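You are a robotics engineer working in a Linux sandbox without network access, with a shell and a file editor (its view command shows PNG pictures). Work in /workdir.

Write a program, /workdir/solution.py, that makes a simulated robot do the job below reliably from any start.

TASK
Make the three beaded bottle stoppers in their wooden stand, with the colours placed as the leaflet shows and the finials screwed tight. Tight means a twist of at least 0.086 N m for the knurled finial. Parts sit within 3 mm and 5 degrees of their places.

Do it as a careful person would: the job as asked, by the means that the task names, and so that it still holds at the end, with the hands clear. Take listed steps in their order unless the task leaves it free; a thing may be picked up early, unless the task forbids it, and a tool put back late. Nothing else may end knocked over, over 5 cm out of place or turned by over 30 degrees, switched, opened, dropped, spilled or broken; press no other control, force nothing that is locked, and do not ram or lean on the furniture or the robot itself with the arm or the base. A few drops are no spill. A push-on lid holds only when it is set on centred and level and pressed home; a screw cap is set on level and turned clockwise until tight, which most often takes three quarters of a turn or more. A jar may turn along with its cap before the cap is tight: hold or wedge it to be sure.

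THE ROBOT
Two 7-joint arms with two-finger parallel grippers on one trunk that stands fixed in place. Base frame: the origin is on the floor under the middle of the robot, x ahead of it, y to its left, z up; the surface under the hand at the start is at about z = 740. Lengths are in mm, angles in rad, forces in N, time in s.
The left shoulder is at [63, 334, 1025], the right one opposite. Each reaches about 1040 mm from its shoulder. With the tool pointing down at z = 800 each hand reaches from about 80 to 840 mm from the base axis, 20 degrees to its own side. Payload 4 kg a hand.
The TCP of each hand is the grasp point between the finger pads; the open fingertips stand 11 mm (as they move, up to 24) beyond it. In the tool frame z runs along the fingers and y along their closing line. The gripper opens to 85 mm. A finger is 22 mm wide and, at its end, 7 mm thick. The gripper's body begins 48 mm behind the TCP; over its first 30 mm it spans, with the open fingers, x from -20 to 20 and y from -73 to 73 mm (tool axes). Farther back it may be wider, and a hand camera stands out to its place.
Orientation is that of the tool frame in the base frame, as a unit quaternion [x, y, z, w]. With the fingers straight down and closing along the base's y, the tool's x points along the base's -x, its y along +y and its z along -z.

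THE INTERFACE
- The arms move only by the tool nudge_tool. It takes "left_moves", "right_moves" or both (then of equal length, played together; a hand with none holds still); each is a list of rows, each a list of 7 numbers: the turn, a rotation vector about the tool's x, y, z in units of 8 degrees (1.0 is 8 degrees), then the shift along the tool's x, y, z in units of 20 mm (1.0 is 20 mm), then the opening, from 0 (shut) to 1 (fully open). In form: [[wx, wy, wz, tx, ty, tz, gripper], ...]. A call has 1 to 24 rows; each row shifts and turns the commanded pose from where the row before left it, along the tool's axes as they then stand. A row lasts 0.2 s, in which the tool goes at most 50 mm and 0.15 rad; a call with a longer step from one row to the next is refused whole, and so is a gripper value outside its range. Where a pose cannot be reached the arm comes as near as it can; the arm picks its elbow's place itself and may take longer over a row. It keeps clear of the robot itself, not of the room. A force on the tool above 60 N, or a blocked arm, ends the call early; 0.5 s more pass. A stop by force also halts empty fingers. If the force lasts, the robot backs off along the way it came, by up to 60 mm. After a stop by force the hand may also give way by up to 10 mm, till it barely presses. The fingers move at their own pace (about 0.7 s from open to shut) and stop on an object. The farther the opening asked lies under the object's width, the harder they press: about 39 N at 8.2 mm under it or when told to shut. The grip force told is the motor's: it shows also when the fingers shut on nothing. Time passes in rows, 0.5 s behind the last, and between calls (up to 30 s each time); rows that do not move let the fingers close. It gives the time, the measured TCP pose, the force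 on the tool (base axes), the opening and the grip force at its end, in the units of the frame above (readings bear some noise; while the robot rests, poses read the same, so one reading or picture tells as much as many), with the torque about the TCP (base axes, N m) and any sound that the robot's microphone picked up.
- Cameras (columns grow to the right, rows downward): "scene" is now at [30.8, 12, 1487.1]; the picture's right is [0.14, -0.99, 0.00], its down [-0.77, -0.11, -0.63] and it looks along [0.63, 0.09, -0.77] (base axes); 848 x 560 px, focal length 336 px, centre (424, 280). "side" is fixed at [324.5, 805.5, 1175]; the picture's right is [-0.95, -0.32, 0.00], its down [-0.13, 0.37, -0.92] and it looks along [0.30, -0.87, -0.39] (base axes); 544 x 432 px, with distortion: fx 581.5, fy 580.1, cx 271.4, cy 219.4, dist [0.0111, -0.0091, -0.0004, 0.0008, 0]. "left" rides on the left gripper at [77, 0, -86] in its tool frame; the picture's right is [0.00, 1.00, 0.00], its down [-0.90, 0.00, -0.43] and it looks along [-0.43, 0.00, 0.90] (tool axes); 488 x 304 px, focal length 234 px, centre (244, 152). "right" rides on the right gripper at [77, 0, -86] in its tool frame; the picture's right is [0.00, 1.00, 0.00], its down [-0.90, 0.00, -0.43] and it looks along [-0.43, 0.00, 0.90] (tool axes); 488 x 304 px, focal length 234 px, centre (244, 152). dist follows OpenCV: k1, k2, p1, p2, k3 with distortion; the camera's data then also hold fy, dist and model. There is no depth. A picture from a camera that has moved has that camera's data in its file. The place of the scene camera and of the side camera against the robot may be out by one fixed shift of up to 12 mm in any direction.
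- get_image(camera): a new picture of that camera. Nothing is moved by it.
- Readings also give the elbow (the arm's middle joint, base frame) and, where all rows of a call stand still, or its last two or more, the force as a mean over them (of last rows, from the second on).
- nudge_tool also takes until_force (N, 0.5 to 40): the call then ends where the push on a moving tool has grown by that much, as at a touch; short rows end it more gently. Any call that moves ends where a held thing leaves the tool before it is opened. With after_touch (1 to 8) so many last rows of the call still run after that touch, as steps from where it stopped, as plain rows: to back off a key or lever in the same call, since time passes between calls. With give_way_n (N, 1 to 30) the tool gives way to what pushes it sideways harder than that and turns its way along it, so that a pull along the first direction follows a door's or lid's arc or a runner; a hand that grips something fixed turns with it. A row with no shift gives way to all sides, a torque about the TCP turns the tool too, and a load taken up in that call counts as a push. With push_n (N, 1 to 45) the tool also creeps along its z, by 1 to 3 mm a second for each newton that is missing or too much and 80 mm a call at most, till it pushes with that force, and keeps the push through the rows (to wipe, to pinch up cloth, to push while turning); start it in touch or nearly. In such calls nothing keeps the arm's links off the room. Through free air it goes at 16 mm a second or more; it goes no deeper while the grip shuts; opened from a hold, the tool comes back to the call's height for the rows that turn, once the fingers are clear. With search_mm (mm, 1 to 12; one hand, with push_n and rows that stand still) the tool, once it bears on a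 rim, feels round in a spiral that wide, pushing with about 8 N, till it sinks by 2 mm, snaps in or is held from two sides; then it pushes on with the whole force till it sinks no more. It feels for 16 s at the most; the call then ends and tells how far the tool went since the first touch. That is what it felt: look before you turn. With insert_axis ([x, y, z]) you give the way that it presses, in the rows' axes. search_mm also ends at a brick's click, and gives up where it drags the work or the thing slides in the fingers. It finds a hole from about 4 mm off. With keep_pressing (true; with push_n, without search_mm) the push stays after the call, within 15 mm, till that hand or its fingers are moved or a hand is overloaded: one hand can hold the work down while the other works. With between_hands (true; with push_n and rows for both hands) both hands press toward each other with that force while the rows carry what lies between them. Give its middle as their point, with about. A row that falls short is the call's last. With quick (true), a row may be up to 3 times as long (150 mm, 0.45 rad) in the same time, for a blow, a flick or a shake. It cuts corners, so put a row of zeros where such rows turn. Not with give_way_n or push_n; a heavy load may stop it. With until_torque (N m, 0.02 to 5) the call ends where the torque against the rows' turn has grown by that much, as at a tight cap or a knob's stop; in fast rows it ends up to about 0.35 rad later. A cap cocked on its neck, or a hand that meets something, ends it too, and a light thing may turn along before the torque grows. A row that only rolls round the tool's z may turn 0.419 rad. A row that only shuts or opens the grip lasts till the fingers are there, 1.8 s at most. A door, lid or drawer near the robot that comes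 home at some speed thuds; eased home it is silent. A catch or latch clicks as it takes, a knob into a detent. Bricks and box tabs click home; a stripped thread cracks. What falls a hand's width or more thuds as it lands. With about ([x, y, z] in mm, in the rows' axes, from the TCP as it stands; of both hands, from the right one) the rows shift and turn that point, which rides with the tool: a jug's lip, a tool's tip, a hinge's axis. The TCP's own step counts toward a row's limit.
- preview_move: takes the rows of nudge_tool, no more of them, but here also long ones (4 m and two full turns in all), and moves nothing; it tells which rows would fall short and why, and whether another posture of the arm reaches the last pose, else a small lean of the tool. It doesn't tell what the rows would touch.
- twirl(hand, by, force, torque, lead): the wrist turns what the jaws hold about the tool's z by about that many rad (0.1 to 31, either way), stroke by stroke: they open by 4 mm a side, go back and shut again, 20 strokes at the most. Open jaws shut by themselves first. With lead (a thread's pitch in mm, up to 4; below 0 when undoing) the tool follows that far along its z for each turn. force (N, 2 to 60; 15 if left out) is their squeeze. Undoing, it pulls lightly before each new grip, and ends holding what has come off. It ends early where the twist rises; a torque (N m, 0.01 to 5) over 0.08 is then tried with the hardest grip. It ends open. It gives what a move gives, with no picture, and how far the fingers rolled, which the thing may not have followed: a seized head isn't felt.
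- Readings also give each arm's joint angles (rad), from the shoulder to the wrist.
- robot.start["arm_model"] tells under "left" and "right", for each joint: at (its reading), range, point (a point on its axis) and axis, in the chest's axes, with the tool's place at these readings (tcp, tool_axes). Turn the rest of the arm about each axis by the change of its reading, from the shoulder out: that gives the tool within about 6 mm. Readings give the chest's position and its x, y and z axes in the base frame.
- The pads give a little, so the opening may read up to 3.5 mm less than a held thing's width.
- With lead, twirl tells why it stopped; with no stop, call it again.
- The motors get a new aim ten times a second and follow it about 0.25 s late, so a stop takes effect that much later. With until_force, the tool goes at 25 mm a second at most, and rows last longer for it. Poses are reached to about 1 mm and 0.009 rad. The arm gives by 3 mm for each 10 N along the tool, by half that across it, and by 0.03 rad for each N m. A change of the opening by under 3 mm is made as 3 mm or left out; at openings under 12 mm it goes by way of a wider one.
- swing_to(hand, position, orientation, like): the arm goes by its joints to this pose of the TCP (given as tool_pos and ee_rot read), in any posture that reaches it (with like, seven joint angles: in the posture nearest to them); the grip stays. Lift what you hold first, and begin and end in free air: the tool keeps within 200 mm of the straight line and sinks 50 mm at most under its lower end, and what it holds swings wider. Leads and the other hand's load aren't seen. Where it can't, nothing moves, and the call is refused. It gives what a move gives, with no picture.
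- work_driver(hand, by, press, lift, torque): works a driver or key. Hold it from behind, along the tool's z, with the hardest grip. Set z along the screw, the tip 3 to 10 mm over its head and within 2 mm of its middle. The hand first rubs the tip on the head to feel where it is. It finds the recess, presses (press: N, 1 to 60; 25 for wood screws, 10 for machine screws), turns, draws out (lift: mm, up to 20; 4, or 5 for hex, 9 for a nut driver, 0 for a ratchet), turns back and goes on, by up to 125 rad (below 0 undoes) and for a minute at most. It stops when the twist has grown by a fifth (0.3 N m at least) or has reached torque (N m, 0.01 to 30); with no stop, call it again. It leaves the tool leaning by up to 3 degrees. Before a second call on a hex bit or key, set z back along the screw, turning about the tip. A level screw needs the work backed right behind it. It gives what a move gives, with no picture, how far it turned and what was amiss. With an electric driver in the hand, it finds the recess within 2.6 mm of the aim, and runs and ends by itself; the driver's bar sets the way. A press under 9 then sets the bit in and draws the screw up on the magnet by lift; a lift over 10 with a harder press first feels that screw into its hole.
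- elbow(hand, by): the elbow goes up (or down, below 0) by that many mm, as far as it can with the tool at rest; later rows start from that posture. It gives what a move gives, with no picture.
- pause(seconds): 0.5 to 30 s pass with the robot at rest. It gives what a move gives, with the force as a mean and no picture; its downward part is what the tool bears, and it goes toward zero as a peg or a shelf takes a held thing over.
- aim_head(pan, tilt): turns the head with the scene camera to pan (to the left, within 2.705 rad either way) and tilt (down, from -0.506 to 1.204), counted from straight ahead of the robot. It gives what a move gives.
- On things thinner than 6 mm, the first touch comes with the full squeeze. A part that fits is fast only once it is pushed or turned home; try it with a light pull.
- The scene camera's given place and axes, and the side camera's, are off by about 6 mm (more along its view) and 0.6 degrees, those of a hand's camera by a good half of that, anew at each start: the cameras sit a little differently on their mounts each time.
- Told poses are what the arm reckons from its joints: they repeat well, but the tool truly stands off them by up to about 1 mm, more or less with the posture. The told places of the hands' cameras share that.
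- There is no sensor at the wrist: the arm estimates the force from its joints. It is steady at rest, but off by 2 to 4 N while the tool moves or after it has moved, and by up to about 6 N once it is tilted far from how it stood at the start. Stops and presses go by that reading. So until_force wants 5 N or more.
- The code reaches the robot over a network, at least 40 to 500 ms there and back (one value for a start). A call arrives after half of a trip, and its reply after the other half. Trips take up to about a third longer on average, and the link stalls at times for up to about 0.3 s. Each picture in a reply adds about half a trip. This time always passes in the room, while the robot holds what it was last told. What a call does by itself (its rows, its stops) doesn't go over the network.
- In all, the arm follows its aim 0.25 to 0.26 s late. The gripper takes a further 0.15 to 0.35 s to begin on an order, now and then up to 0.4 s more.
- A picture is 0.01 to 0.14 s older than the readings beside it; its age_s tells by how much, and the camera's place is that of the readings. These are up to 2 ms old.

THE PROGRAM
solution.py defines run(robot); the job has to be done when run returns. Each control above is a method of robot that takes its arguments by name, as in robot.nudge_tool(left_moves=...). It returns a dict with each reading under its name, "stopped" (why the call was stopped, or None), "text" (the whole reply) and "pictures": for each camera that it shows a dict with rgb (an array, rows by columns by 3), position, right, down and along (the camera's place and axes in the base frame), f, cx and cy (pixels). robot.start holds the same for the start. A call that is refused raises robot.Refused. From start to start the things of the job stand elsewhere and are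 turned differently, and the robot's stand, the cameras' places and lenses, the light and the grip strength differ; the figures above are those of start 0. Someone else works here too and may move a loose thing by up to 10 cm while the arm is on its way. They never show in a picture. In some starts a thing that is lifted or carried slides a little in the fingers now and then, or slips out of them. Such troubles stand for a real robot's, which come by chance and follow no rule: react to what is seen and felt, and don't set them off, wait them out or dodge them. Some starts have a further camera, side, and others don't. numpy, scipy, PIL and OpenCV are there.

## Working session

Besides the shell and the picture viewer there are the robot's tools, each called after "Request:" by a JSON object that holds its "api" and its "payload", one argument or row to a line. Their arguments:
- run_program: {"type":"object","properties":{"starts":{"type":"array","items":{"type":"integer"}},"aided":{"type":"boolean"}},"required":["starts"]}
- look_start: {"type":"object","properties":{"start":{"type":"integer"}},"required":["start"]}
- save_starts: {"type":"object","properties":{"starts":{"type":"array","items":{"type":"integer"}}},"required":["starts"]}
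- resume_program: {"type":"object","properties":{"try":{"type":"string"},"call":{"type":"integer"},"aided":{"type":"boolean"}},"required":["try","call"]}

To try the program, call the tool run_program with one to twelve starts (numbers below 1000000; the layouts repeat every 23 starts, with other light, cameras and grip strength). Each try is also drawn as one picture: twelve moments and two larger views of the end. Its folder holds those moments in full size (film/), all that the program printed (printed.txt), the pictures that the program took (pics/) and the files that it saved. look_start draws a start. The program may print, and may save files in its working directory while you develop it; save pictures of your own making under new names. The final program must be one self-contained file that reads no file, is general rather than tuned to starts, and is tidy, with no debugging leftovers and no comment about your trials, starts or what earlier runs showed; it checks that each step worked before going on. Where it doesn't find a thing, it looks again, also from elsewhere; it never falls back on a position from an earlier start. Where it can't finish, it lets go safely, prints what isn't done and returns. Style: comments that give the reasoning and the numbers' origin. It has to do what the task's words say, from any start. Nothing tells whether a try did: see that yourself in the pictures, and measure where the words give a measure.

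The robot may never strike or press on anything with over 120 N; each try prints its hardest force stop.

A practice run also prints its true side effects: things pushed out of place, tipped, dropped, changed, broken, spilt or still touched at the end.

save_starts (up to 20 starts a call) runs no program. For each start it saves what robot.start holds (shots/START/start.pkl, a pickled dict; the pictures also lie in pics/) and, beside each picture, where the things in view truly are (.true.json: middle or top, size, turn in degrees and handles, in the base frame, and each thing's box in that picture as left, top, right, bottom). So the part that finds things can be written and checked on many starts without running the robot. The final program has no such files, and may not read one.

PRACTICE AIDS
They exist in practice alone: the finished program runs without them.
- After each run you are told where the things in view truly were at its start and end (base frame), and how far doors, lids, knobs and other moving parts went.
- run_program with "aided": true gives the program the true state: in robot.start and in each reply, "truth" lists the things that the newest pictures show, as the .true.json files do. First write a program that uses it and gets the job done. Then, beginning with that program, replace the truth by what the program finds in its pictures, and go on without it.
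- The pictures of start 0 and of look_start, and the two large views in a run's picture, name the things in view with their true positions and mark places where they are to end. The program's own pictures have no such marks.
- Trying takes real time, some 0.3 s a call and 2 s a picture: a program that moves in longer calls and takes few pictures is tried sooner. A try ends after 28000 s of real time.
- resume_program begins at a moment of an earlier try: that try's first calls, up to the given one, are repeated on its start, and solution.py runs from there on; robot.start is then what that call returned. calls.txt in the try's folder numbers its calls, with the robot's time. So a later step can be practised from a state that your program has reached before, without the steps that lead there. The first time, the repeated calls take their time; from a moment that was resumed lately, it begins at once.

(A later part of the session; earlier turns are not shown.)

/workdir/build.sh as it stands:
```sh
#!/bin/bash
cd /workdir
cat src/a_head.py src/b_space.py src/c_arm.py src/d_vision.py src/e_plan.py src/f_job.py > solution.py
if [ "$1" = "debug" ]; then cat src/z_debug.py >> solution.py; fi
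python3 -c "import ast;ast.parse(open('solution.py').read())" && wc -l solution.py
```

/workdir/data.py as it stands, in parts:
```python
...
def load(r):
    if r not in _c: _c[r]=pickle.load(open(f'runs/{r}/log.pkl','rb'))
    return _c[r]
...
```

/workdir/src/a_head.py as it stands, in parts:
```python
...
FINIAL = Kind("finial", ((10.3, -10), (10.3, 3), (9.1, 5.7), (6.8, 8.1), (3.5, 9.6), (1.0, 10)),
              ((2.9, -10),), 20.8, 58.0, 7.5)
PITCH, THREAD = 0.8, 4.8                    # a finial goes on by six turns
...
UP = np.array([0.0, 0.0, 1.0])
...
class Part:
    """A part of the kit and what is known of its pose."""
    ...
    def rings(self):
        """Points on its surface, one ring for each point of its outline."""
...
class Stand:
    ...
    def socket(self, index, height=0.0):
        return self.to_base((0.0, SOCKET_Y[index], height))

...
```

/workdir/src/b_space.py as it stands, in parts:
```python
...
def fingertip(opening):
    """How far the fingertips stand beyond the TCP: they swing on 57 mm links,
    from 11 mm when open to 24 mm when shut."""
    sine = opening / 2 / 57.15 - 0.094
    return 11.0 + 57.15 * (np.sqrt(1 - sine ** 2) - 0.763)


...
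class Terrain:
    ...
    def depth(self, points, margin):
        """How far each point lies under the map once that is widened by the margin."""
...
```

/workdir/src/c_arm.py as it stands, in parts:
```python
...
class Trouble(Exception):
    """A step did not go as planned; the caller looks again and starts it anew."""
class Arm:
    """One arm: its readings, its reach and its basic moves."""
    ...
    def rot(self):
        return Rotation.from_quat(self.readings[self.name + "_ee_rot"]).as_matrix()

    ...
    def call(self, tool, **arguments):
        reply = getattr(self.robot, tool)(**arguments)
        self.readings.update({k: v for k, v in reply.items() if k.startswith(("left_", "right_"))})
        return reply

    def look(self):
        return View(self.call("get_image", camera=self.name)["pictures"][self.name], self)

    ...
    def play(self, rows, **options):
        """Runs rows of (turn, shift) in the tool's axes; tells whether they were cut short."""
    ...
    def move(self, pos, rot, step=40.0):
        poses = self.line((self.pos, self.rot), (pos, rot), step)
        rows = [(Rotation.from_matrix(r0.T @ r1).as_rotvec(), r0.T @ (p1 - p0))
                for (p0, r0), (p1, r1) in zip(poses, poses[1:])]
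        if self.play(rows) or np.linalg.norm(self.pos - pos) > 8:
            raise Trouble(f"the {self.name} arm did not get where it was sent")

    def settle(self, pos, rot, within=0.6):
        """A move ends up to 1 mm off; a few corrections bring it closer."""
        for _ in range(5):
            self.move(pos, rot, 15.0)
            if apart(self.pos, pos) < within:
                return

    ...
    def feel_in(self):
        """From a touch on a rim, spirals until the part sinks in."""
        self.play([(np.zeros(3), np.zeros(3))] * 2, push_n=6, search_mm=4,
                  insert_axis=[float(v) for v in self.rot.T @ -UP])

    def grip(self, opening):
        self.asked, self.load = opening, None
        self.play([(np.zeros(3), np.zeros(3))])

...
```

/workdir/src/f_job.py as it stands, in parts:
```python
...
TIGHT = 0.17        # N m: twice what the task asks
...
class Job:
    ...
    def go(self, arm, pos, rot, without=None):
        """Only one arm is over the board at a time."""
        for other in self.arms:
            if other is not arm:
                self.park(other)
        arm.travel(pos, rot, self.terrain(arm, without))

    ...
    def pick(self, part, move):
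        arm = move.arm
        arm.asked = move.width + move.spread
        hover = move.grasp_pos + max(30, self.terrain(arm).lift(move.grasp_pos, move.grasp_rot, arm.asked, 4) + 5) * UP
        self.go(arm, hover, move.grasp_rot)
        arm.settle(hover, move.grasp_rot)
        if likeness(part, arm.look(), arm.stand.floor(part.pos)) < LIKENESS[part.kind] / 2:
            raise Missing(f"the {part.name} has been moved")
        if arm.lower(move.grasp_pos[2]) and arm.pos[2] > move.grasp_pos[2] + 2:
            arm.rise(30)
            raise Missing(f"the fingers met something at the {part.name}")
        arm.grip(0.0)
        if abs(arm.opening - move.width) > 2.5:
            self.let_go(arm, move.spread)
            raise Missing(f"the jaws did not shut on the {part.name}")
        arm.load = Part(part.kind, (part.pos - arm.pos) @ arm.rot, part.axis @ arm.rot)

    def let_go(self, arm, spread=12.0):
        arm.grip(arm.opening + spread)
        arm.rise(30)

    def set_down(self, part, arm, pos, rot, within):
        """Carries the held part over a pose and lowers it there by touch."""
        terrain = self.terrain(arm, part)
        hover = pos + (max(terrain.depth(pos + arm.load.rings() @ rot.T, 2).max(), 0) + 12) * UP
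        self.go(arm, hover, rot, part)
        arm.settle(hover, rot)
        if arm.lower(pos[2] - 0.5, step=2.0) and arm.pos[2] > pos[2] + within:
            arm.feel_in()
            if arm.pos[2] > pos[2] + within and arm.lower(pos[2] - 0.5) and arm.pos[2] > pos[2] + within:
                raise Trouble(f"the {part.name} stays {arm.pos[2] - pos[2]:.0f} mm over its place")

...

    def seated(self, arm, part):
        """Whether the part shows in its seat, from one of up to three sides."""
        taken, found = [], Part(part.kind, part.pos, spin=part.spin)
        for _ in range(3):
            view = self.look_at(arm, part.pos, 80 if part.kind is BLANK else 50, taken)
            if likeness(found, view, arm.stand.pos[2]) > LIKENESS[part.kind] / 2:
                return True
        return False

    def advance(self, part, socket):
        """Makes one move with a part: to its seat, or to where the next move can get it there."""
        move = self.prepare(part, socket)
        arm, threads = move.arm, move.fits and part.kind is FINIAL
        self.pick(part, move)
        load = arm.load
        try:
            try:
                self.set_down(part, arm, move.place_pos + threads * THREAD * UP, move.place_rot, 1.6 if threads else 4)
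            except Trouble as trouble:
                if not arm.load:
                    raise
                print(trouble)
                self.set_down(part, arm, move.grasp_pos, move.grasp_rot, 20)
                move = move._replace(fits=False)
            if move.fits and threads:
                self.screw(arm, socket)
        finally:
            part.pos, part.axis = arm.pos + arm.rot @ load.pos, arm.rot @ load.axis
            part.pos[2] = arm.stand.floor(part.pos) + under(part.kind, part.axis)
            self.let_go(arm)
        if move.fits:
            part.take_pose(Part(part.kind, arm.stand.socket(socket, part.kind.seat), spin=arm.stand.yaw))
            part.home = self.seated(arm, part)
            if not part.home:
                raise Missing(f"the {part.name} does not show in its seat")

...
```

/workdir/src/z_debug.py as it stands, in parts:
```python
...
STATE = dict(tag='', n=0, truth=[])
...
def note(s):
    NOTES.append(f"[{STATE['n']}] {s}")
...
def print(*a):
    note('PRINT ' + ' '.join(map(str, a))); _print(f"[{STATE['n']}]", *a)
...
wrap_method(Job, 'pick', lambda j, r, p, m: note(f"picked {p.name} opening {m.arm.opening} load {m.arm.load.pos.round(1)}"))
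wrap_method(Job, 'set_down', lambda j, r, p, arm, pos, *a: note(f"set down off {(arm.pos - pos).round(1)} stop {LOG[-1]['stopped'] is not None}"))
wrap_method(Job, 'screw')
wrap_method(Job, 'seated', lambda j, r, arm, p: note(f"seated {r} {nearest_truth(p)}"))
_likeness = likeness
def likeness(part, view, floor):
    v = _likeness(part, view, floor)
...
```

View /workdir/runs/016_start0/film.png

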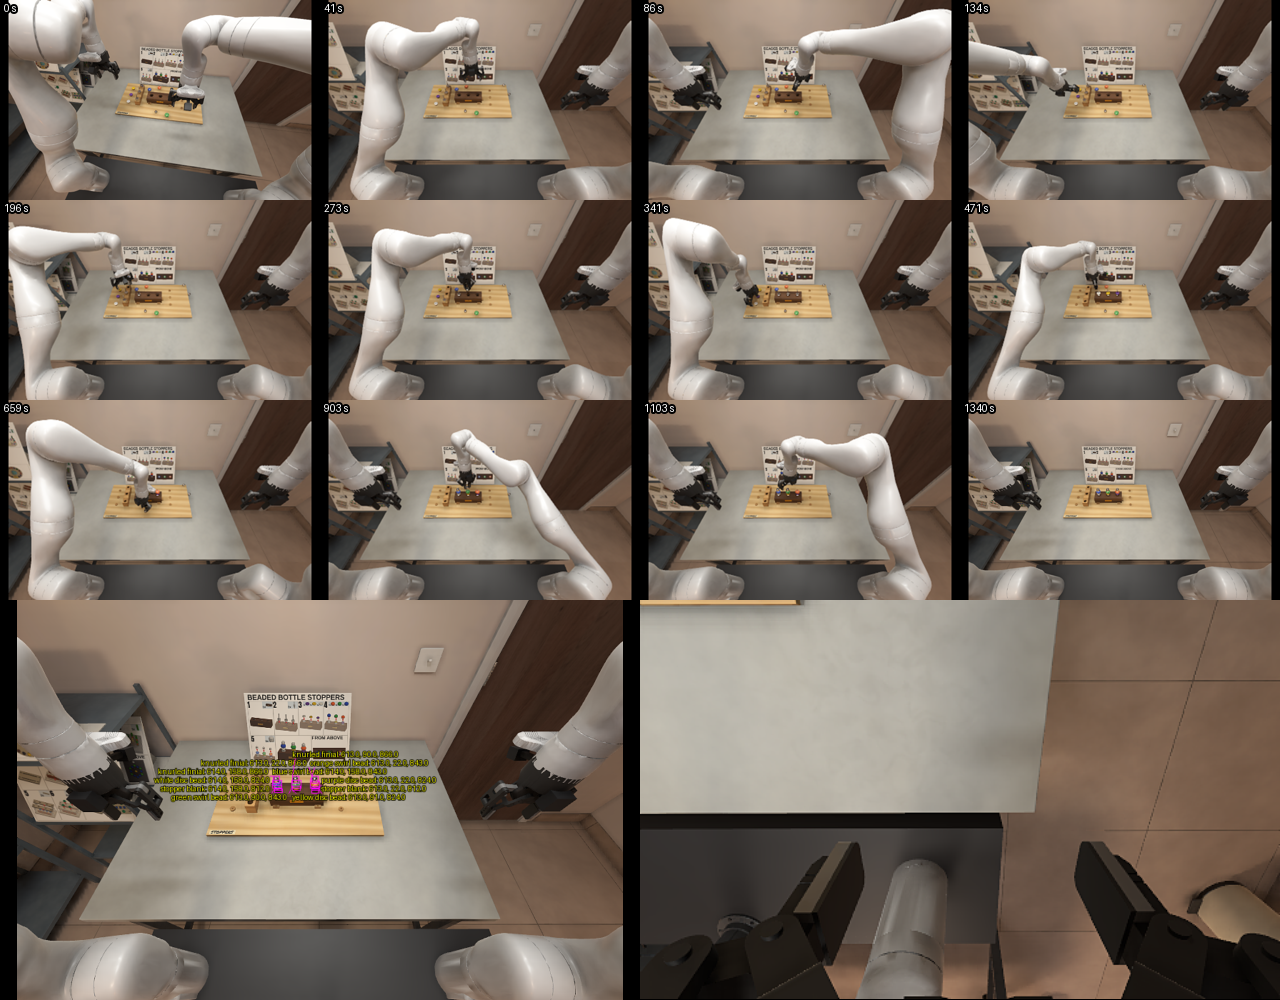

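```bash
cd /workdir && cat > lg.py <<'E'
import pickle,sys,numpy as np
np.set_printoptions(precision=1,suppress=True,linewidth=200)
from scipy.spatial.transform import Rotation as R
def show(run,a,b,text=False,key=None):
    L=pickle.load(open(f'runs/{run}/log.pkl','rb'))
    for e in L:
        if a<=e['n']<=b:
            r=e['rot']; yaw=np.degrees(np.arctan2(r[1,0],r[0,0])); lean=np.degrees(np.arccos(-r[2,2]))
            tr=''
            if key and e['truth']:
                ts=[t for t in e['truth'] if key in t['name']]
                if ts:
                    t=min(ts,key=lambda t:np.linalg.norm(t['centre']-e['pos'])); tr=f"| {t['centre']} tilt {t['tilt']} yaw {t['yaw']}"
            print(e['n'],e['t'],e['tag'].split('/')[-1],e['tool'][:5],e['arm'][0],list(e['args'])[:2] if e['tool']=='nudge_tool' else '',e['pos'],f"yaw {yaw:.1f} lean {lean:.1f}",e['opening'],e['force'],(e['stopped'] or '')[:150],tr)
            if text: print(e.get('text'))
if __name__=='__main__':
    show(sys.argv[1],int(sys.argv[2]),int(sys.argv[3]),key=sys.argv[4] if len(sys.argv)>4 else None,text=len(sys.argv)>5)
E
python3 lg.py 016_start0 65 103 blank; python3 lg.py 016_start0 73 73 blank t;  python3 lg.py 016_start0 357 369 finial
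```

```text
65 None pick get_i l  [703.1 257.1 862.4] yaw -29.7 lean 0.2 41.6 None  | [703.0, 255.0, 810.0] tilt 0 yaw -90.0
66 168.7 pick nudge l ['until_force'] [702.4 257.  830.8] yaw -29.7 lean 0.3 41.6 [0.2, -0.4, 2.7]  | [703.0, 255.0, 810.0] tilt 0 yaw -90.0
67 170.7 pick nudge l [] [702.4 256.5 831.1] yaw -29.8 lean 0.3 24.0 [-1.9, -1.7, 3.0]  | [703.0, 255.0, 810.0] tilt 0 yaw -90.0
68 172.4 set_down nudge l [] [702.9 257.1 883.7] yaw -29.7 lean 0.2 24.0 [0.3, -0.5, -0.6]  | [703.0, 256.0, 863.0] tilt 0 yaw -90.0
69 173.7 set_down nudge l [] [648.9 200.  892.8] yaw -29.7 lean 0.2 24.0 [0.4, 2.0, -0.8]  | [650.0, 199.0, 868.0] tilt 0 yaw -90.0
70 175.1 set_down nudge l [] [613.5 159.1 893.1] yaw -30.1 lean 0.3 24.0 [-0.6, 0.4, -0.4]  | [614.0, 158.0, 868.0] tilt 0 yaw -90.0
71 176.1 set_down nudge l [] [613.  160.2 893.2] yaw -29.7 lean 0.3 24.0 [0.2, 1.6, 0.0]  | [614.0, 159.0, 868.0] tilt 0 yaw -90.0
72 181.6 set_down nudge l ['until_force'] [613.5 159.4 844.9] yaw -29.7 lean 0.3 24.0 [-1.7, 0.9, -0.9]  | [614.0, 158.0, 820.0] tilt 0 yaw -90.0
73 183.6 set_down nudge l ['until_force'] [613.5 159.3 836.7] yaw -29.7 lean 0.2 24.0 [-1.4, 1.3, 4.9]  | [614.0, 158.0, 812.0] tilt 0 yaw -90.0
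74 185.7  nudge l [] [613.4 159.3 836.7] yaw -29.7 lean 0.3 36.4 [0.1, 1.0, 0.0]  | [614.0, 158.0, 812.0] tilt 0 yaw -90.0
75 187.1  nudge l [] [613.5 159.5 863.7] yaw -29.7 lean 0.3 36.4 [-1.2, -0.6, 0.7]  | [614.0, 158.0, 812.0] tilt 0 yaw -90.0
76 188.9 seated nudge l [] [613.6 159.8 888.9] yaw -17.6 lean 0.3 84.8 [0.5, 1.1, 0.9]  | [614.0, 158.0, 812.0] tilt 0 yaw -90.0
77 None seated get_i l  [613.6 159.8 888.9] yaw -17.6 lean 0.3 84.8 None  | [614.0, 158.0, 812.0] tilt 0 yaw -90.0
78 190.9 inspect nudge l [] [632.9 254.6 885.8] yaw -8.0 lean 0.6 84.8 [-1.3, -2.0, 1.3]  | [633.0, 255.0, 810.0] tilt 0 yaw -90.0
79 None inspect get_i l  [632.9 254.6 885.8] yaw -8.0 lean 0.6 84.8 None  | [633.0, 255.0, 810.0] tilt 0 yaw -90.0
80 196.3 inspect nudge l [] [632.9 254.7 885.4] yaw -148.1 lean 0.4 84.8 [0.5, 0.0, -0.2]  | [633.0, 255.0, 810.0] tilt 0 yaw -90.0
81 None inspect get_i l  [632.9 254.7 885.4] yaw -148.1 lean 0.4 84.8 None  | [633.0, 255.0, 810.0] tilt 0 yaw -90.0
82 201.2 pick nudge l [] [632.5 257.2 862.6] yaw -29.9 lean 0.2 42.0 [0.2, 0.1, 0.1]  | [633.0, 255.0, 810.0] tilt 0 yaw -90.0
83 202.1 pick nudge l [] [632.9 257.1 861.1] yaw -30.0 lean 0.5 42.0 [0.7, 0.9, -0.1]  | [633.0, 255.0, 810.0] tilt 0 yaw -90.0
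84 None pick get_i l  [632.9 257.1 861.1] yaw -30.0 lean 0.5 42.0 None  | [633.0, 255.0, 810.0] tilt 0 yaw -90.0
85 205.3 pick nudge l ['until_force'] [633.4 256.9 832.3] yaw -30.1 lean 0.4 42.0 [-0.2, 2.0, 1.0]  | [633.0, 255.0, 810.0] tilt 0 yaw -90.0
86 207.2 pick nudge l [] [632.8 256.4 832.6] yaw -30.1 lean 0.3 24.0 [-1.4, 0.1, 2.7]  | [633.0, 255.0, 810.0] tilt 0 yaw -90.0
87 208.8 set_down nudge l [] [633.1 256.9 884. ] yaw -30.1 lean 0.4 24.0 [0.0, 0.5, 0.4]  | [633.0, 256.0, 858.0] tilt 0 yaw -90.0
88 210.3 set_down nudge l [] [623.3 173.7 950.5] yaw -29.9 lean 0.2 24.0 [-2.5, 2.4, -1.1]  | [624.0, 173.0, 924.0] tilt 0 yaw -90.0
89 211.5 set_down nudge l [] [619.1 138.  950.7] yaw -29.8 lean 0.2 24.0 [0.7, 2.6, 1.4]  | [619.0, 137.0, 924.0] tilt 0 yaw -90.0
90 212.8 set_down nudge l [] [614.1  91.3 894.8] yaw -29.8 lean 0.1 24.0 [0.9, 0.6, 0.9]  | [614.0, 90.0, 869.0] tilt 0 yaw -90.0
91 213.7 set_down nudge l [] [614.1  91.5 895. ] yaw -29.8 lean 0.2 24.0 [0.5, 0.4, 0.8]  | [614.0, 91.0, 869.0] tilt 0 yaw -90.0
92 219.3 set_down nudge l ['until_force'] [613.7  92.  846.8] yaw -29.8 lean 0.1 24.0 [-1.1, -1.5, -1.6]  | [614.0, 91.0, 821.0] tilt 0 yaw -90.0
93 221.5 set_down nudge l ['until_force'] [613.7  91.4 838.3] yaw -29.8 lean 0.2 24.0 [1.6, 1.4, 1.6] stopped in row 7 (left hand): the force on the tool changed by as much as was asked; the commanded pose now lies on the row's line, as far along as th | [614.0, 90.0, 812.0] tilt 0 yaw -90.0
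94 228.1 set_down nudge l ['push_n', 'search_mm'] [611.5  91.8 838.5] yaw -29.8 lean 1.2 24.0 [2.3, 0.0, 1.0] stopped in row 2 (left hand): it sank and bears again, or is held from two sides; the commanded pose is now the measured one | [612.0, 91.0, 812.0] tilt 1 yaw -90.0
95 229.8 set_down nudge l ['until_force'] [611.6  91.7 838.5] yaw -29.8 lean 1.2 24.0 [1.0, 0.4, 2.3] stopped in row 2 (left hand): the force on the tool changed by as much as was asked; the commanded pose now lies on the row's line, as far along as th | [612.0, 91.0, 812.0] tilt 1 yaw -90.0
96 231.5 set_down nudge l [] [610.9  91.1 894.4] yaw -29.8 lean 1.2 24.0 [1.6, 1.4, -1.1]  | [611.0, 90.0, 868.0] tilt 1 yaw -90.0
97 232.9 set_down nudge l [] [617.5 137.7 950.9] yaw -29.8 lean 0.8 24.0 [-0.7, -0.7, -0.2]  | [618.0, 136.0, 925.0] tilt 1 yaw -90.0
98 234.1 set_down nudge l [] [622.7 174.3 950.4] yaw -29.9 lean 0.6 24.0 [0.0, 0.9, 0.4]  | [623.0, 173.0, 924.0] tilt 1 yaw -90.0
99 235.6 set_down nudge l [] [633.1 257.1 884.5] yaw -29.9 lean 0.2 24.0 [1.3, 0.0, 0.7]  | [633.0, 256.0, 858.0] tilt 0 yaw -90.0
100 236.6 set_down nudge l [] [632.9 257.3 884.6] yaw -29.9 lean 0.5 24.0 [1.5, -0.8, 0.4]  | [633.0, 256.0, 858.0] tilt 0 yaw -90.0
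101 242.2 set_down nudge l ['until_force'] [633.1 257.  836.3] yaw -29.9 lean 0.4 24.0 [2.3, 0.5, -0.6]  | [633.0, 256.0, 810.0] tilt 0 yaw -90.0
102 243.8 set_down nudge l ['until_force'] [633.2 257.  836.3] yaw -29.9 lean 0.4 24.0 [1.9, 0.4, 0.7] stopped in row 3 (left hand): the force on the tool changed by as much as was asked; the commanded pose now lies on the row's line, as far along as th | [633.0, 256.0, 810.0] tilt 0 yaw -90.0
103 245.1  nudge l [] [633.2 257.  836.3] yaw -29.9 lean 0.4 36.4 [2.3, 0.2, 0.7]  | [633.0, 256.0, 810.0] tilt 1 yaw -90.0
73 183.6 set_down nudge l ['until_force'] [613.5 159.3 836.7] yaw -29.7 lean 0.2 24.0 [-1.4, 1.3, 4.9]  | [614.0, 158.0, 812.0] tilt 0 yaw -90.0
t: 183.6
left_tool_pos: [613.5, 159.3, 836.7]
left_ee_rot: [0.967, -0.256, 0.002, 0.0]
left_wrist_force: [-1.4, 1.3, 4.9]
left_wrist_torque: [-0.02, 0.07, 0.24]
left_opening: 24.0
left_grasp_force: 38.7
left_joint angles: [0.255, 0.831, -0.08, 1.29, 0.07, 1.021, 0.173]
left_elbow: [361.9, 257.0, 1308.9]
right_tool_pos: [329.7, -399.6, 1060.0]
right_ee_rot: [1.0, 0.002, 0.003, -0.001]
right_wrist_force: [-0.1, 0.0, -0.8]
right_wrist_torque: [-0.03, -0.08, 0.05]
right_opening: 85.2
right_grasp_force: 0.0
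right_joint angles: [-0.45, -0.063, -0.176, 1.874, -0.014, 1.325, 0.281]
right_elbow: [32.9, -323.0, 1445.0]
left joints allow a turn about the tool's z of: [3.491, -3.84]
chest position: [-0.0, 0.2, 1024.9]
chest axes: [[1.0, 0.0, 0.0001], [0.0, 1.0, 0.0], [-0.0001, 0.0, 1.0]]
head pan, tilt: [0.0, 0.899]
357 671.2 set_down nudge l [] [613.7 159.4 900.2] yaw -14.7 lean 0.2 20.8 [-0.1, 1.3, 1.7]  | [614.0, 159.0, 881.0] tilt 0 yaw -137.0
358 672.2 set_down nudge l [] [613.4 160.6 899.9] yaw -14.7 lean 0.3 20.8 [-0.5, -0.6, -0.5]  | [613.0, 160.0, 881.0] tilt 1 yaw -137.0
359 673.1 set_down nudge l [] [613.5 159.  900. ] yaw -15.2 lean 0.2 20.8 [-0.2, 0.4, -0.1]  | [614.0, 158.0, 881.0] tilt 0 yaw -138.0
360 674.1 set_down nudge l [] [613.  160.3 899. ] yaw -15.3 lean 0.4 20.8 [-0.4, 0.2, 2.3]  | [613.0, 159.0, 880.0] tilt 1 yaw -138.0
361 675.0 set_down nudge l [] [614.  159.9 899.5] yaw -14.7 lean 0.2 20.8 [-1.0, -0.9, 3.0]  | [614.0, 159.0, 880.0] tilt 0 yaw -137.0
362 677.1 set_down nudge l ['until_force'] [613.8 159.8 889.7] yaw -14.8 lean 0.1 20.8 [-1.3, -1.4, 5.5]  | [614.0, 159.0, 871.0] tilt 0 yaw -137.0
363 678.5 screw nudge l [] [613.6 159.8 887.1] yaw -14.8 lean 0.1 32.8 [-2.0, 1.9, 1.5]  | [614.0, 159.0, 871.0] tilt 0 yaw -137.0
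364 679.4 screw nudge l [] [613.7 159.7 887.3] yaw -14.8 lean 0.1 32.8 [-2.0, 1.9, 1.5]  | [614.0, 159.0, 871.0] tilt 0 yaw -137.0
365 742.7 screw twirl l  [613.5 158.4 886.5] yaw 155.4 lean 0.4 31.6 [0.0, 1.7, 0.3]  | [613.0, 159.0, 869.0] tilt 0 yaw 34.0
366 813.7 screw twirl l  [613.9 159.2 885.2] yaw 155.3 lean 0.6 31.6 [2.5, 0.0, 0.4]  | [613.0, 159.0, 867.0] tilt 0 yaw -146.0
367 852.6 screw twirl l  [614.  160.7 884.8] yaw -147.2 lean 0.9 32.0 [-0.1, -1.2, 1.7] the twist at the wrist rose to the torque asked for | [613.0, 159.0, 866.0] tilt 0 yaw -147.0
368 853.9 screw nudge l [] [614.  160.7 884.9] yaw -147.2 lean 0.9 20.8 [-0.3, -1.5, 1.7]  | [613.0, 159.0, 866.0] tilt 1 yaw -147.0
369 854.9 screw nudge l [] [614.1 160.7 884.9] yaw -144.0 lean 0.9 20.8 [-0.5, -0.4, 1.1]  | [613.0, 159.0, 866.0] tilt 1 yaw -144.0
```

```bash
cd /workdir && grep -v "like\|^.* move \|seated True" runs/016_start13/notes.txt | cut -c1-170 ; python3 lg.py 016_start13 84 100 blank
```

```text
[20] calibrated left [611.9 -10.5 807.4] 0.08 mount [ 4.6 -0.4  2.7] [ 0.65  0.02 -0.13]
[37] calibrated right [613.3  -8.9 807.6] 0.16 mount [-4.6  1.3 -9.4] [ 0.24 -0.21  0.04]
[39] leaflet [('blue', 'green', 'orange'), ('white', 'yellow', 'purple')] (np.float64(-224.0), np.float64(226.0))
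[57] survey steel blank [563. 156.]; steel blank [633. 156.]; steel blank [703. 156.]; white disc bead [562. 229.]; yellow disc bead [698. 230.]; purple disc bead [632. 2
[62] inspect left steel blank [701.4 154.5 806.4] ax [0. 0. 1.] err [-1.6 -0.5 -0.6] tilt 0
[69] picked steel blank opening 24.0 load [-0.3  1.4 25.6]
[75] set down off [0.2 0.6 1. ] stop False
[83] inspect left steel blank [631.9 154.9 806.4] ax [0. 0. 1.] err [-1.1 -0.1 -0.6] tilt 0
[88] picked steel blank opening 24.0 load [-0.2  1.  24.6]
[89]   nudge_tool {} -> stopped in row 4 (left hand): the held thing left the tool; the commanded pose is now the measured one pos [631.9 155.  882.8] rolled None open 4.
[91] PRINT the part left the fingers
[95] inspect left steel blank [632.  153.8 806.4] ax [0. 0. 1.] err [ 0.  -1.2 -0.6] tilt 0
[100] picked steel blank opening 24.0 load [-0.1  0.6 25.5]
[107] set down off [0.4 0.5 0.6] stop False
[115] inspect left steel blank [562.1 154.2 806.4] ax [0. 0. 1.] err [-0.9 -0.8 -0.6] tilt 0
[120] picked steel blank opening 24.0 load [-0.2  1.3 25.3]
[131]   nudge_tool {'push_n': 6, 'search_mm': 4, 'insert_axis': [-0.001028813791709242, -0.0038670588435452445, 0.9999919936669904]} -> None pos [612.1 -77.9 833.6] rolle
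[131] set down off [0.1 0.6 0.5] stop False
[143] inspect left white disc bead [562.1 229.7 765.4] ax [0. 0. 1.] err [-0.9 -0.3 -0.6] tilt 0
[151] picked white disc bead opening 26.9 load [-0.3  0.4 18.6]
[159] set down off [-0.1 -0.5 -0.3] stop False
[172] inspect left yellow disc bead [702.1 229.4 765.4] ax [0. 0. 1.] err [-0.9 -0.6 -0.6] tilt 0
[177] picked yellow disc bead opening 26.9 load [-0.6  0.5 18.8]
[187] set down off [ 0.2 -0.1  0.1] stop False
[200] inspect left purple disc bead [632.1 229.3 765.4] ax [0. 0. 1.] err [-0.9 -0.7 -0.6] tilt 0
[208] picked purple disc bead opening 26.9 load [-0.4  0.5 20.1]
[215] set down off [ 0.2 -0.5  1. ] stop False
[225] inspect right blue swirl bead [ 713.9 -194.8  766.6] ax [0. 0. 1.] err [-0.1  1.2 -0.4] tilt 0
[230] picked blue swirl bead opening 32.0 load [ 0.2  0.  16. ]
[239] set down off [ 0.3 -0.6  1.7] stop False
[248] inspect right green swirl bead [ 472.3 -130.9  766.6] ax [0. 0. 1.] err [ 0.3  1.1 -0.4] tilt 0
[253] picked green swirl bead opening 32.5 load [ 0.4  0.3 14.1]
[262] set down off [ 0.7 -0.1 -0.4] stop False
[272] inspect left orange swirl bead [757.6  11.7 766.4] ax [0. 0. 1.] err [-0.4 -0.3 -0.6] tilt 0
[277] picked orange swirl bead opening 32.8 load [-0.4 -0.1 14.4]
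[282] set down off [ 0.2 -0.9  0.1] stop False
[294] inspect right steel finial [ 594.9 -190.7  763.6] ax [0. 0. 1.] err [-0.1  1.3 -0.4] tilt 0
[300] picked steel finial opening 20.4 load [ 0.6  0.2 17.3]
[308] set down off [-0.3 -0.5  0.4] stop False
[311]   twirl {'hand': 'right', 'by': 24, 'force': 15, 'torque': 0.17, 'lead': 0.8} -> None pos [612.6  58.1 887.5] rolled 15.184 open 32.0
[312]   twirl {'hand': 'right', 'by': 24, 'force': 15, 'torque': 0.17, 'lead': 0.8} -> None pos [611.1  58.6 886. ] rolled 15.882 open 32.0
[313]   twirl {'hand': 'right', 'by': 24, 'force': 15, 'torque': 0.17, 'lead': 0.8} -> the twist at the wrist rose to the torque asked for pos [611.7  58.1 885.3] rolled 
[327] inspect right steel finial [ 592.2 -263.   763.6] ax [0. 0. 1.] err [ 0.2  1.  -0.4] tilt 0
[332] picked steel finial opening 20.7 load [ 0.1 -0.2 16.4]
[340] set down off [ 0.  -0.6 -0.5] stop False
[345]   twirl {'hand': 'right', 'by': 24, 'force': 15, 'torque': 0.17, 'lead': 0.8} -> None pos [611.9  -9.4 884.8] rolled 15.533 open 32.0
[346]   twirl {'hand': 'right', 'by': 24, 'force': 15, 'torque': 0.17, 'lead': 0.8} -> None pos [611.9  -9.6 883. ] rolled 15.708 open 32.0
[347]   twirl {'hand': 'right', 'by': 24, 'force': 15, 'torque': 0.17, 'lead': 0.8} -> the twist at the wrist rose to the torque asked for pos [611.9  -9.4 882.3] rolled 
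[360] inspect right steel finial [ 525.2 -260.8  763.6] ax [0. 0. 1.] err [ 0.2  1.2 -0.4] tilt 0
[365] picked steel finial opening 20.7 load [-0.2  0.1 17.3]
[376] set down off [-0.4 -0.  -0. ] stop False
[379]   twirl {'hand': 'right', 'by': 24, 'force': 15, 'torque': 0.17, 'lead': 0.8} -> None pos [612.  -77.8 885.9] rolled 15.708 open 31.6
[380]   twirl {'hand': 'right', 'by': 24, 'force': 15, 'torque': 0.17, 'lead': 0.8} -> None pos [612.6 -77.7 884.2] rolled 15.708 open 31.6
[381]   twirl {'hand': 'right', 'by': 24, 'force': 15, 'torque': 0.17, 'lead': 0.8} -> the twist at the wrist rose to the torque asked for pos [611.5 -77.9 882.9] rolled 
[387] PRINT The three stoppers are built and tight.
[388] real 1470 s, robot 1220.7
84 188.8 pick nudge l [] [631.9 154.8 860.7] yaw -29.7 lean 0.1 42.0 [0.6, -0.9, 2.0]  | [633.0, 155.0, 810.0] tilt 0 yaw -90.0
85 189.7 pick nudge l [] [632.  155.  860.7] yaw -29.8 lean 0.3 42.0 [0.6, -0.7, 1.9]  | [633.0, 155.0, 810.0] tilt 0 yaw -90.0
86 None pick get_i l  [632.  155.  860.7] yaw -29.8 lean 0.3 42.0 None  | [633.0, 155.0, 810.0] tilt 0 yaw -90.0
87 192.5 pick nudge l ['until_force'] [632.3 155.8 830.8] yaw -29.7 lean 0.2 42.0 [-0.1, -1.8, 3.0]  | [633.0, 155.0, 810.0] tilt 0 yaw -90.0
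88 194.2 pick nudge l [] [632.5 155.6 831. ] yaw -30.0 lean 0.2 24.0 [1.5, 0.0, 1.0]  | [633.0, 155.0, 810.0] tilt 0 yaw -90.0
89 195.6 set_down nudge l [] [631.9 155.  882.8] yaw -30.0 lean 0.2 4.8 [0.6, -1.8, -2.8] stopped in row 4 (left hand): the held thing left the tool; the commanded pose is now the measured one | [632.0, 155.0, 815.0] tilt 0 yaw -89.0
90 196.8  nudge l [] [631.7 155.  883.2] yaw -30.0 lean 0.2 16.8 [0.2, -1.7, -1.8]  | [632.0, 155.0, 810.0] tilt 0 yaw -88.0
91 198.1  nudge l [] [631.6 154.8 913.2] yaw -30.0 lean 0.2 16.8 [-0.4, -1.6, -1.7]  | [632.0, 155.0, 810.0] tilt 0 yaw -88.0
92 199.9 inspect nudge l [] [630.9 154.4 886. ] yaw -17.5 lean 0.1 85.2 [0.0, -0.6, 0.9]  | [632.0, 155.0, 810.0] tilt 0 yaw -88.0
93 None inspect get_i l  [630.9 154.4 886. ] yaw -17.5 lean 0.1 85.2 None  | [632.0, 155.0, 810.0] tilt 0 yaw -88.0
94 204.9 inspect nudge l [] [631.1 154.7 885.3] yaw -157.5 lean 0.1 85.2 [-0.1, 0.0, 1.4]  | [632.0, 155.0, 810.0] tilt 0 yaw -88.0
95 None inspect get_i l  [631.1 154.7 885.3] yaw -157.5 lean 0.1 85.2 None  | [632.0, 155.0, 810.0] tilt 0 yaw -88.0
96 210.0 pick nudge l [] [632.6 153.4 862.9] yaw -30.0 lean 0.0 42.0 [-0.6, -1.9, -0.6]  | [632.0, 155.0, 810.0] tilt 0 yaw -88.0
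97 210.8 pick nudge l [] [631.9 153.4 860.4] yaw -30.0 lean 0.0 42.0 [0.1, -2.0, 1.1]  | [632.0, 155.0, 810.0] tilt 0 yaw -88.0
98 None pick get_i l  [631.9 153.4 860.4] yaw -30.0 lean 0.0 42.0 None  | [632.0, 155.0, 810.0] tilt 0 yaw -88.0
99 213.6 pick nudge l ['until_force'] [632.1 153.4 831.1] yaw -30.0 lean 0.1 42.0 [-1.2, -0.9, 1.3]  | [632.0, 155.0, 810.0] tilt 0 yaw -88.0
100 215.3 pick nudge l [] [632.4 154.1 831.9] yaw -30.0 lean 0.2 24.0 [0.8, 1.2, 1.4]  | [632.0, 154.0, 810.0] tilt 1 yaw -90.0
```

```bash
cd /workdir && python3 lg.py 016_start0 364 372 blank; python3 lg.py 016_start0 400 404 blank; python3 lg.py 016_start13 312 316 blank; python3 lg.py 016_start13 127 133 blank;  python3 - <<'E'
import pickle
L=pickle.load(open('/workdir/runs/016_start0/log.pkl','rb'))
for n in (94,365,367):
    print([l for l in L[n-1]['text'].split('\n') if not l.startswith(('left_','right_','chest','head'))])
L=pickle.load(open('/workdir/runs/016_start13/log.pkl','rb'))
for n in (131,):
    print([l for l in L[n-1]['text'].split('\n') if not l.startswith(('left_','right_','chest','head'))])
E
```

```text
364 679.4 screw nudge l [] [613.7 159.7 887.3] yaw -14.8 lean 0.1 32.8 [-2.0, 1.9, 1.5]  | [614.0, 159.0, 812.0] tilt 0 yaw -91.0
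365 742.7 screw twirl l  [613.5 158.4 886.5] yaw 155.4 lean 0.4 31.6 [0.0, 1.7, 0.3]  | [613.0, 159.0, 812.0] tilt 0 yaw -94.0
366 813.7 screw twirl l  [613.9 159.2 885.2] yaw 155.3 lean 0.6 31.6 [2.5, 0.0, 0.4]  | [613.0, 159.0, 812.0] tilt 0 yaw -94.0
367 852.6 screw twirl l  [614.  160.7 884.8] yaw -147.2 lean 0.9 32.0 [-0.1, -1.2, 1.7] the twist at the wrist rose to the torque asked for | [613.0, 159.0, 812.0] tilt 0 yaw -92.0
368 853.9 screw nudge l [] [614.  160.7 884.9] yaw -147.2 lean 0.9 20.8 [-0.3, -1.5, 1.7]  | [613.0, 159.0, 812.0] tilt 1 yaw -92.0
369 854.9 screw nudge l [] [614.1 160.7 884.9] yaw -144.0 lean 0.9 20.8 [-0.5, -0.4, 1.1]  | [614.0, 159.0, 812.0] tilt 1 yaw -89.0
370 856.4  nudge l [] [614.1 160.7 884.9] yaw -144.0 lean 0.9 32.8 [-0.6, -0.1, 1.2]  | [614.0, 159.0, 812.0] tilt 0 yaw -89.0
371 857.7  nudge l [] [614.2 160.8 915.2] yaw -144.0 lean 1.0 32.8 [0.9, 0.8, 1.1]  | [614.0, 159.0, 812.0] tilt 0 yaw -89.0
372 862.3 seated nudge l [] [613.3 159.8 915.7] yaw -17.4 lean 0.3 85.2 [-0.8, 0.1, 0.9]  | [614.0, 159.0, 812.0] tilt 0 yaw -89.0
400 1046.5 screw twirl r  [612.6  89.8 883.6] yaw -119.9 lean 0.8 31.6 [-0.4, 1.7, -0.5]  | [613.0, 90.0, 812.0] tilt 0 yaw -94.0
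401 1095.7 screw twirl r  [612.4  89.9 883.1] yaw 68.9 lean 1.0 31.6 [1.5, -0.6, -0.6] the twist at the wrist rose to the torque asked for | [613.0, 91.0, 812.0] tilt 0 yaw -91.0
402 1097.1 screw nudge r [] [612.4  89.9 883.2] yaw 68.9 lean 1.1 20.8 [1.5, -0.3, -0.5]  | [613.0, 91.0, 812.0] tilt 0 yaw -91.0
403 1098.0 screw nudge r [] [612.5  89.6 883.2] yaw 72.4 lean 0.9 20.8 [-0.1, 0.5, -0.4]  | [613.0, 91.0, 812.0] tilt 0 yaw -87.0
404 1099.3  nudge r [] [612.4  89.6 883.1] yaw 72.4 lean 0.9 32.4 [-0.1, 0.6, -0.6]  | [613.0, 90.0, 812.0] tilt 0 yaw -87.0
312 703.7 screw twirl r  [611.1  58.6 886. ] yaw -129.9 lean 0.3 32.0 [1.3, -1.4, 1.9]  | [612.0, 58.0, 812.0] tilt 0 yaw -94.0
313 752.5 screw twirl r  [611.7  58.1 885.3] yaw -5.2 lean 0.5 32.0 [1.5, 0.3, 0.7] the twist at the wrist rose to the torque asked for | [612.0, 58.0, 812.0] tilt 0 yaw -93.0
314 753.8 screw nudge r [] [611.8  58.1 885.3] yaw -5.2 lean 0.5 20.4 [1.6, 0.4, 0.8]  | [612.0, 58.0, 812.0] tilt 0 yaw -93.0
315 754.6 screw nudge r [] [611.9  58.1 885.3] yaw -1.9 lean 0.5 20.4 [1.9, 0.1, 0.7]  | [613.0, 58.0, 812.0] tilt 0 yaw -90.0
316 755.8  nudge r [] [611.9  58.1 885.4] yaw -1.9 lean 0.6 32.8 [1.7, 0.1, 0.8]  | [613.0, 58.0, 812.0] tilt 0 yaw -90.0
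127 259.1 set_down nudge l [] [611.8 -77.8 894.5] yaw -30.3 lean 0.4 24.0 [-0.8, -1.5, -0.6]  | [612.0, -78.0, 873.0] tilt 1 yaw -90.0
128 259.9 set_down nudge l [] [611.9 -78.4 893.4] yaw -29.8 lean 0.2 24.0 [0.8, -1.1, -0.5]  | [612.0, -78.0, 872.0] tilt 1 yaw -90.0
129 265.3 set_down nudge l ['until_force'] [612.  -78.6 845.5] yaw -29.8 lean 0.2 24.0 [0.3, -0.6, 0.5]  | [612.0, -79.0, 824.0] tilt 1 yaw -90.0
130 266.9 set_down nudge l ['until_force'] [612.1 -78.  838.8] yaw -29.8 lean 0.2 24.0 [0.5, -0.5, -0.4] stopped in row 5 (left hand): the force on the tool changed by as much as was asked; the commanded pose now lies on the row's line, as far along as th | [612.0, -78.0, 817.0] tilt 1 yaw -90.0
131 284.5 set_down nudge l ['push_n', 'search_mm'] [612.1 -77.9 833.6] yaw -30.1 lean 0.2 24.0 [3.7, -4.2, 7.1]  | [612.0, -78.0, 812.0] tilt 0 yaw -90.0
132 286.6  nudge l [] [612.  -77.9 833.4] yaw -30.1 lean 0.3 36.4 [-0.7, -1.9, 1.2]  | [612.0, -78.0, 812.0] tilt 0 yaw -90.0
133 288.0  nudge l [] [609.3 -76.2 858. ] yaw -30.1 lean 0.8 36.4 [-0.2, -1.1, -0.4]  | [612.0, -78.0, 812.0] tilt 0 yaw -90.0
['t: 228.1', "left joints allow a turn about the tool's z of: [3.491, -3.665]", 'the left tool went since the first touch: [-2.1, 0.3, 0.2]', 'stopped in row 2 (left hand): it sank and bears again, or is held from two sides; the commanded pose is now the measured one']
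['t: 742.7', 'fingers rolled: 15.882', 'strokes: 6']
['t: 852.6', 'fingers rolled: 5.62', 'strokes: 4', 'stopped: the twist at the wrist rose to the torque asked for']
['t: 284.5', "left joints allow a turn about the tool's z of: [3.316, -3.142]", 'the left tool went since the first touch: [-0.1, 0.0, -0.1]']
```

```bash
cd /workdir && python3 - <<'E'
p='src/f_job.py'; s=open(p).read()
a=s.index('        arm.load = Part(part.kind, (part.pos - arm.pos)'); b=s.index('    def let_go')
s=s[:a]+'''        arm.load = Part(part.kind, (part.pos - arm.pos) @ arm.rot * (1, 0, 1), part.axis @ arm.rot)

'''+s[b:]
a=s.index('    def set_down('); b=s.index('    def seated(')
s=s[:a]+'''    def set_down(self, part, arm, point, rot, within):
        """Carries the held part over a point and lowers it there by touch."""
        terrain, pos = self.terrain(arm, part), point - rot @ arm.load.pos
        hover = pos + (max(terrain.depth(pos + arm.load.rings() @ rot.T, 2).max(), 0) + 12) * UP
        self.go(arm, hover, rot, part)
        arm.settle(hover, rot)
        arm.lower(pos[2] - 0.5, step=2.0)
        if arm.pos[2] > pos[2] + within:
            arm.feel_in()
        if arm.pos[2] > pos[2] + 9:
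            arm.lower(pos[2] - 0.5)
        if arm.pos[2] > pos[2] + 9:
            raise Trouble(f"the {part.name} stays {arm.pos[2] - pos[2]:.0f} mm over its place")

    def screw(self, arm, socket):
        """Turns a finial that stands on its rod until it is tight."""
        arm.grip(FINIAL.width + 12)         # whatever the grip was, the wrist must turn about the rod
        arm.settle(arm.stand.socket(socket, FINIAL.seat + THREAD + fingertip(FINIAL.width) - FINIAL.depth), arm.rot)
        turns, stopped = 0.0, None
        while not stopped and turns < 9:
            reply = arm.call("twirl", hand=arm.name, by=24, force=15, torque=TIGHT, lead=PITCH)
            turns, stopped = turns + reply["fingers rolled"] / (2 * np.pi), reply["stopped"]
        if not stopped or "torque" not in stopped:
            raise Trouble("the finial does not come tight")
        # The blank has turned along as far as its socket's play lets it; that is taken back.
        arm.grip(0.0)
        arm.play([(np.radians((0, 0, -2.3)), np.zeros(3))])

'''+s[b:]
s=s.replace('''self.set_down(part, arm, move.place_pos + threads * THREAD * UP, move.place_rot, 1.6 if threads else 4)''','''point = move.place_pos + move.place_rot @ move.hold + threads * THREAD * UP
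                self.set_down(part, arm, point, move.place_rot, 1.6 if threads else 6)''')
s=s.replace("self.set_down(part, arm, move.grasp_pos, move.grasp_rot, 20)","self.set_down(part, arm, part.pos, move.grasp_rot, 6)")
s=s.replace("        if arm.lower(move.grasp_pos[2]) and arm.pos[2] > move.grasp_pos[2] + 2:\n","        arm.lower(move.grasp_pos[2])\n        if arm.pos[2] > move.grasp_pos[2] + 2.5:\n")
open(p,'w').write(s)
p='src/z_debug.py'; s=open(p).read()
s=s.replace('''lambda j, r, p, arm, pos, *a: note(f"set down off {(arm.pos - pos).round(1)}''','''lambda j, r, p, arm, pos, *a: note(f"set down off {(arm.pos + arm.rot @ arm.load.pos - pos).round(1)}''')
s=s.replace("_likeness = likeness\n",'''_lower = Arm.lower
def lower(self, *a, **k):
    if self.load and 'step' in k:
        old = STATE['tag']; STATE['tag'] += '/inhand'; self.look(); STATE['tag'] = old
    return _lower(self, *a, **k)
Arm.lower = lower
_likeness = likeness
''')
open(p,'w').write(s)
E
./build.sh debug
```

```text
1307 solution.py
```

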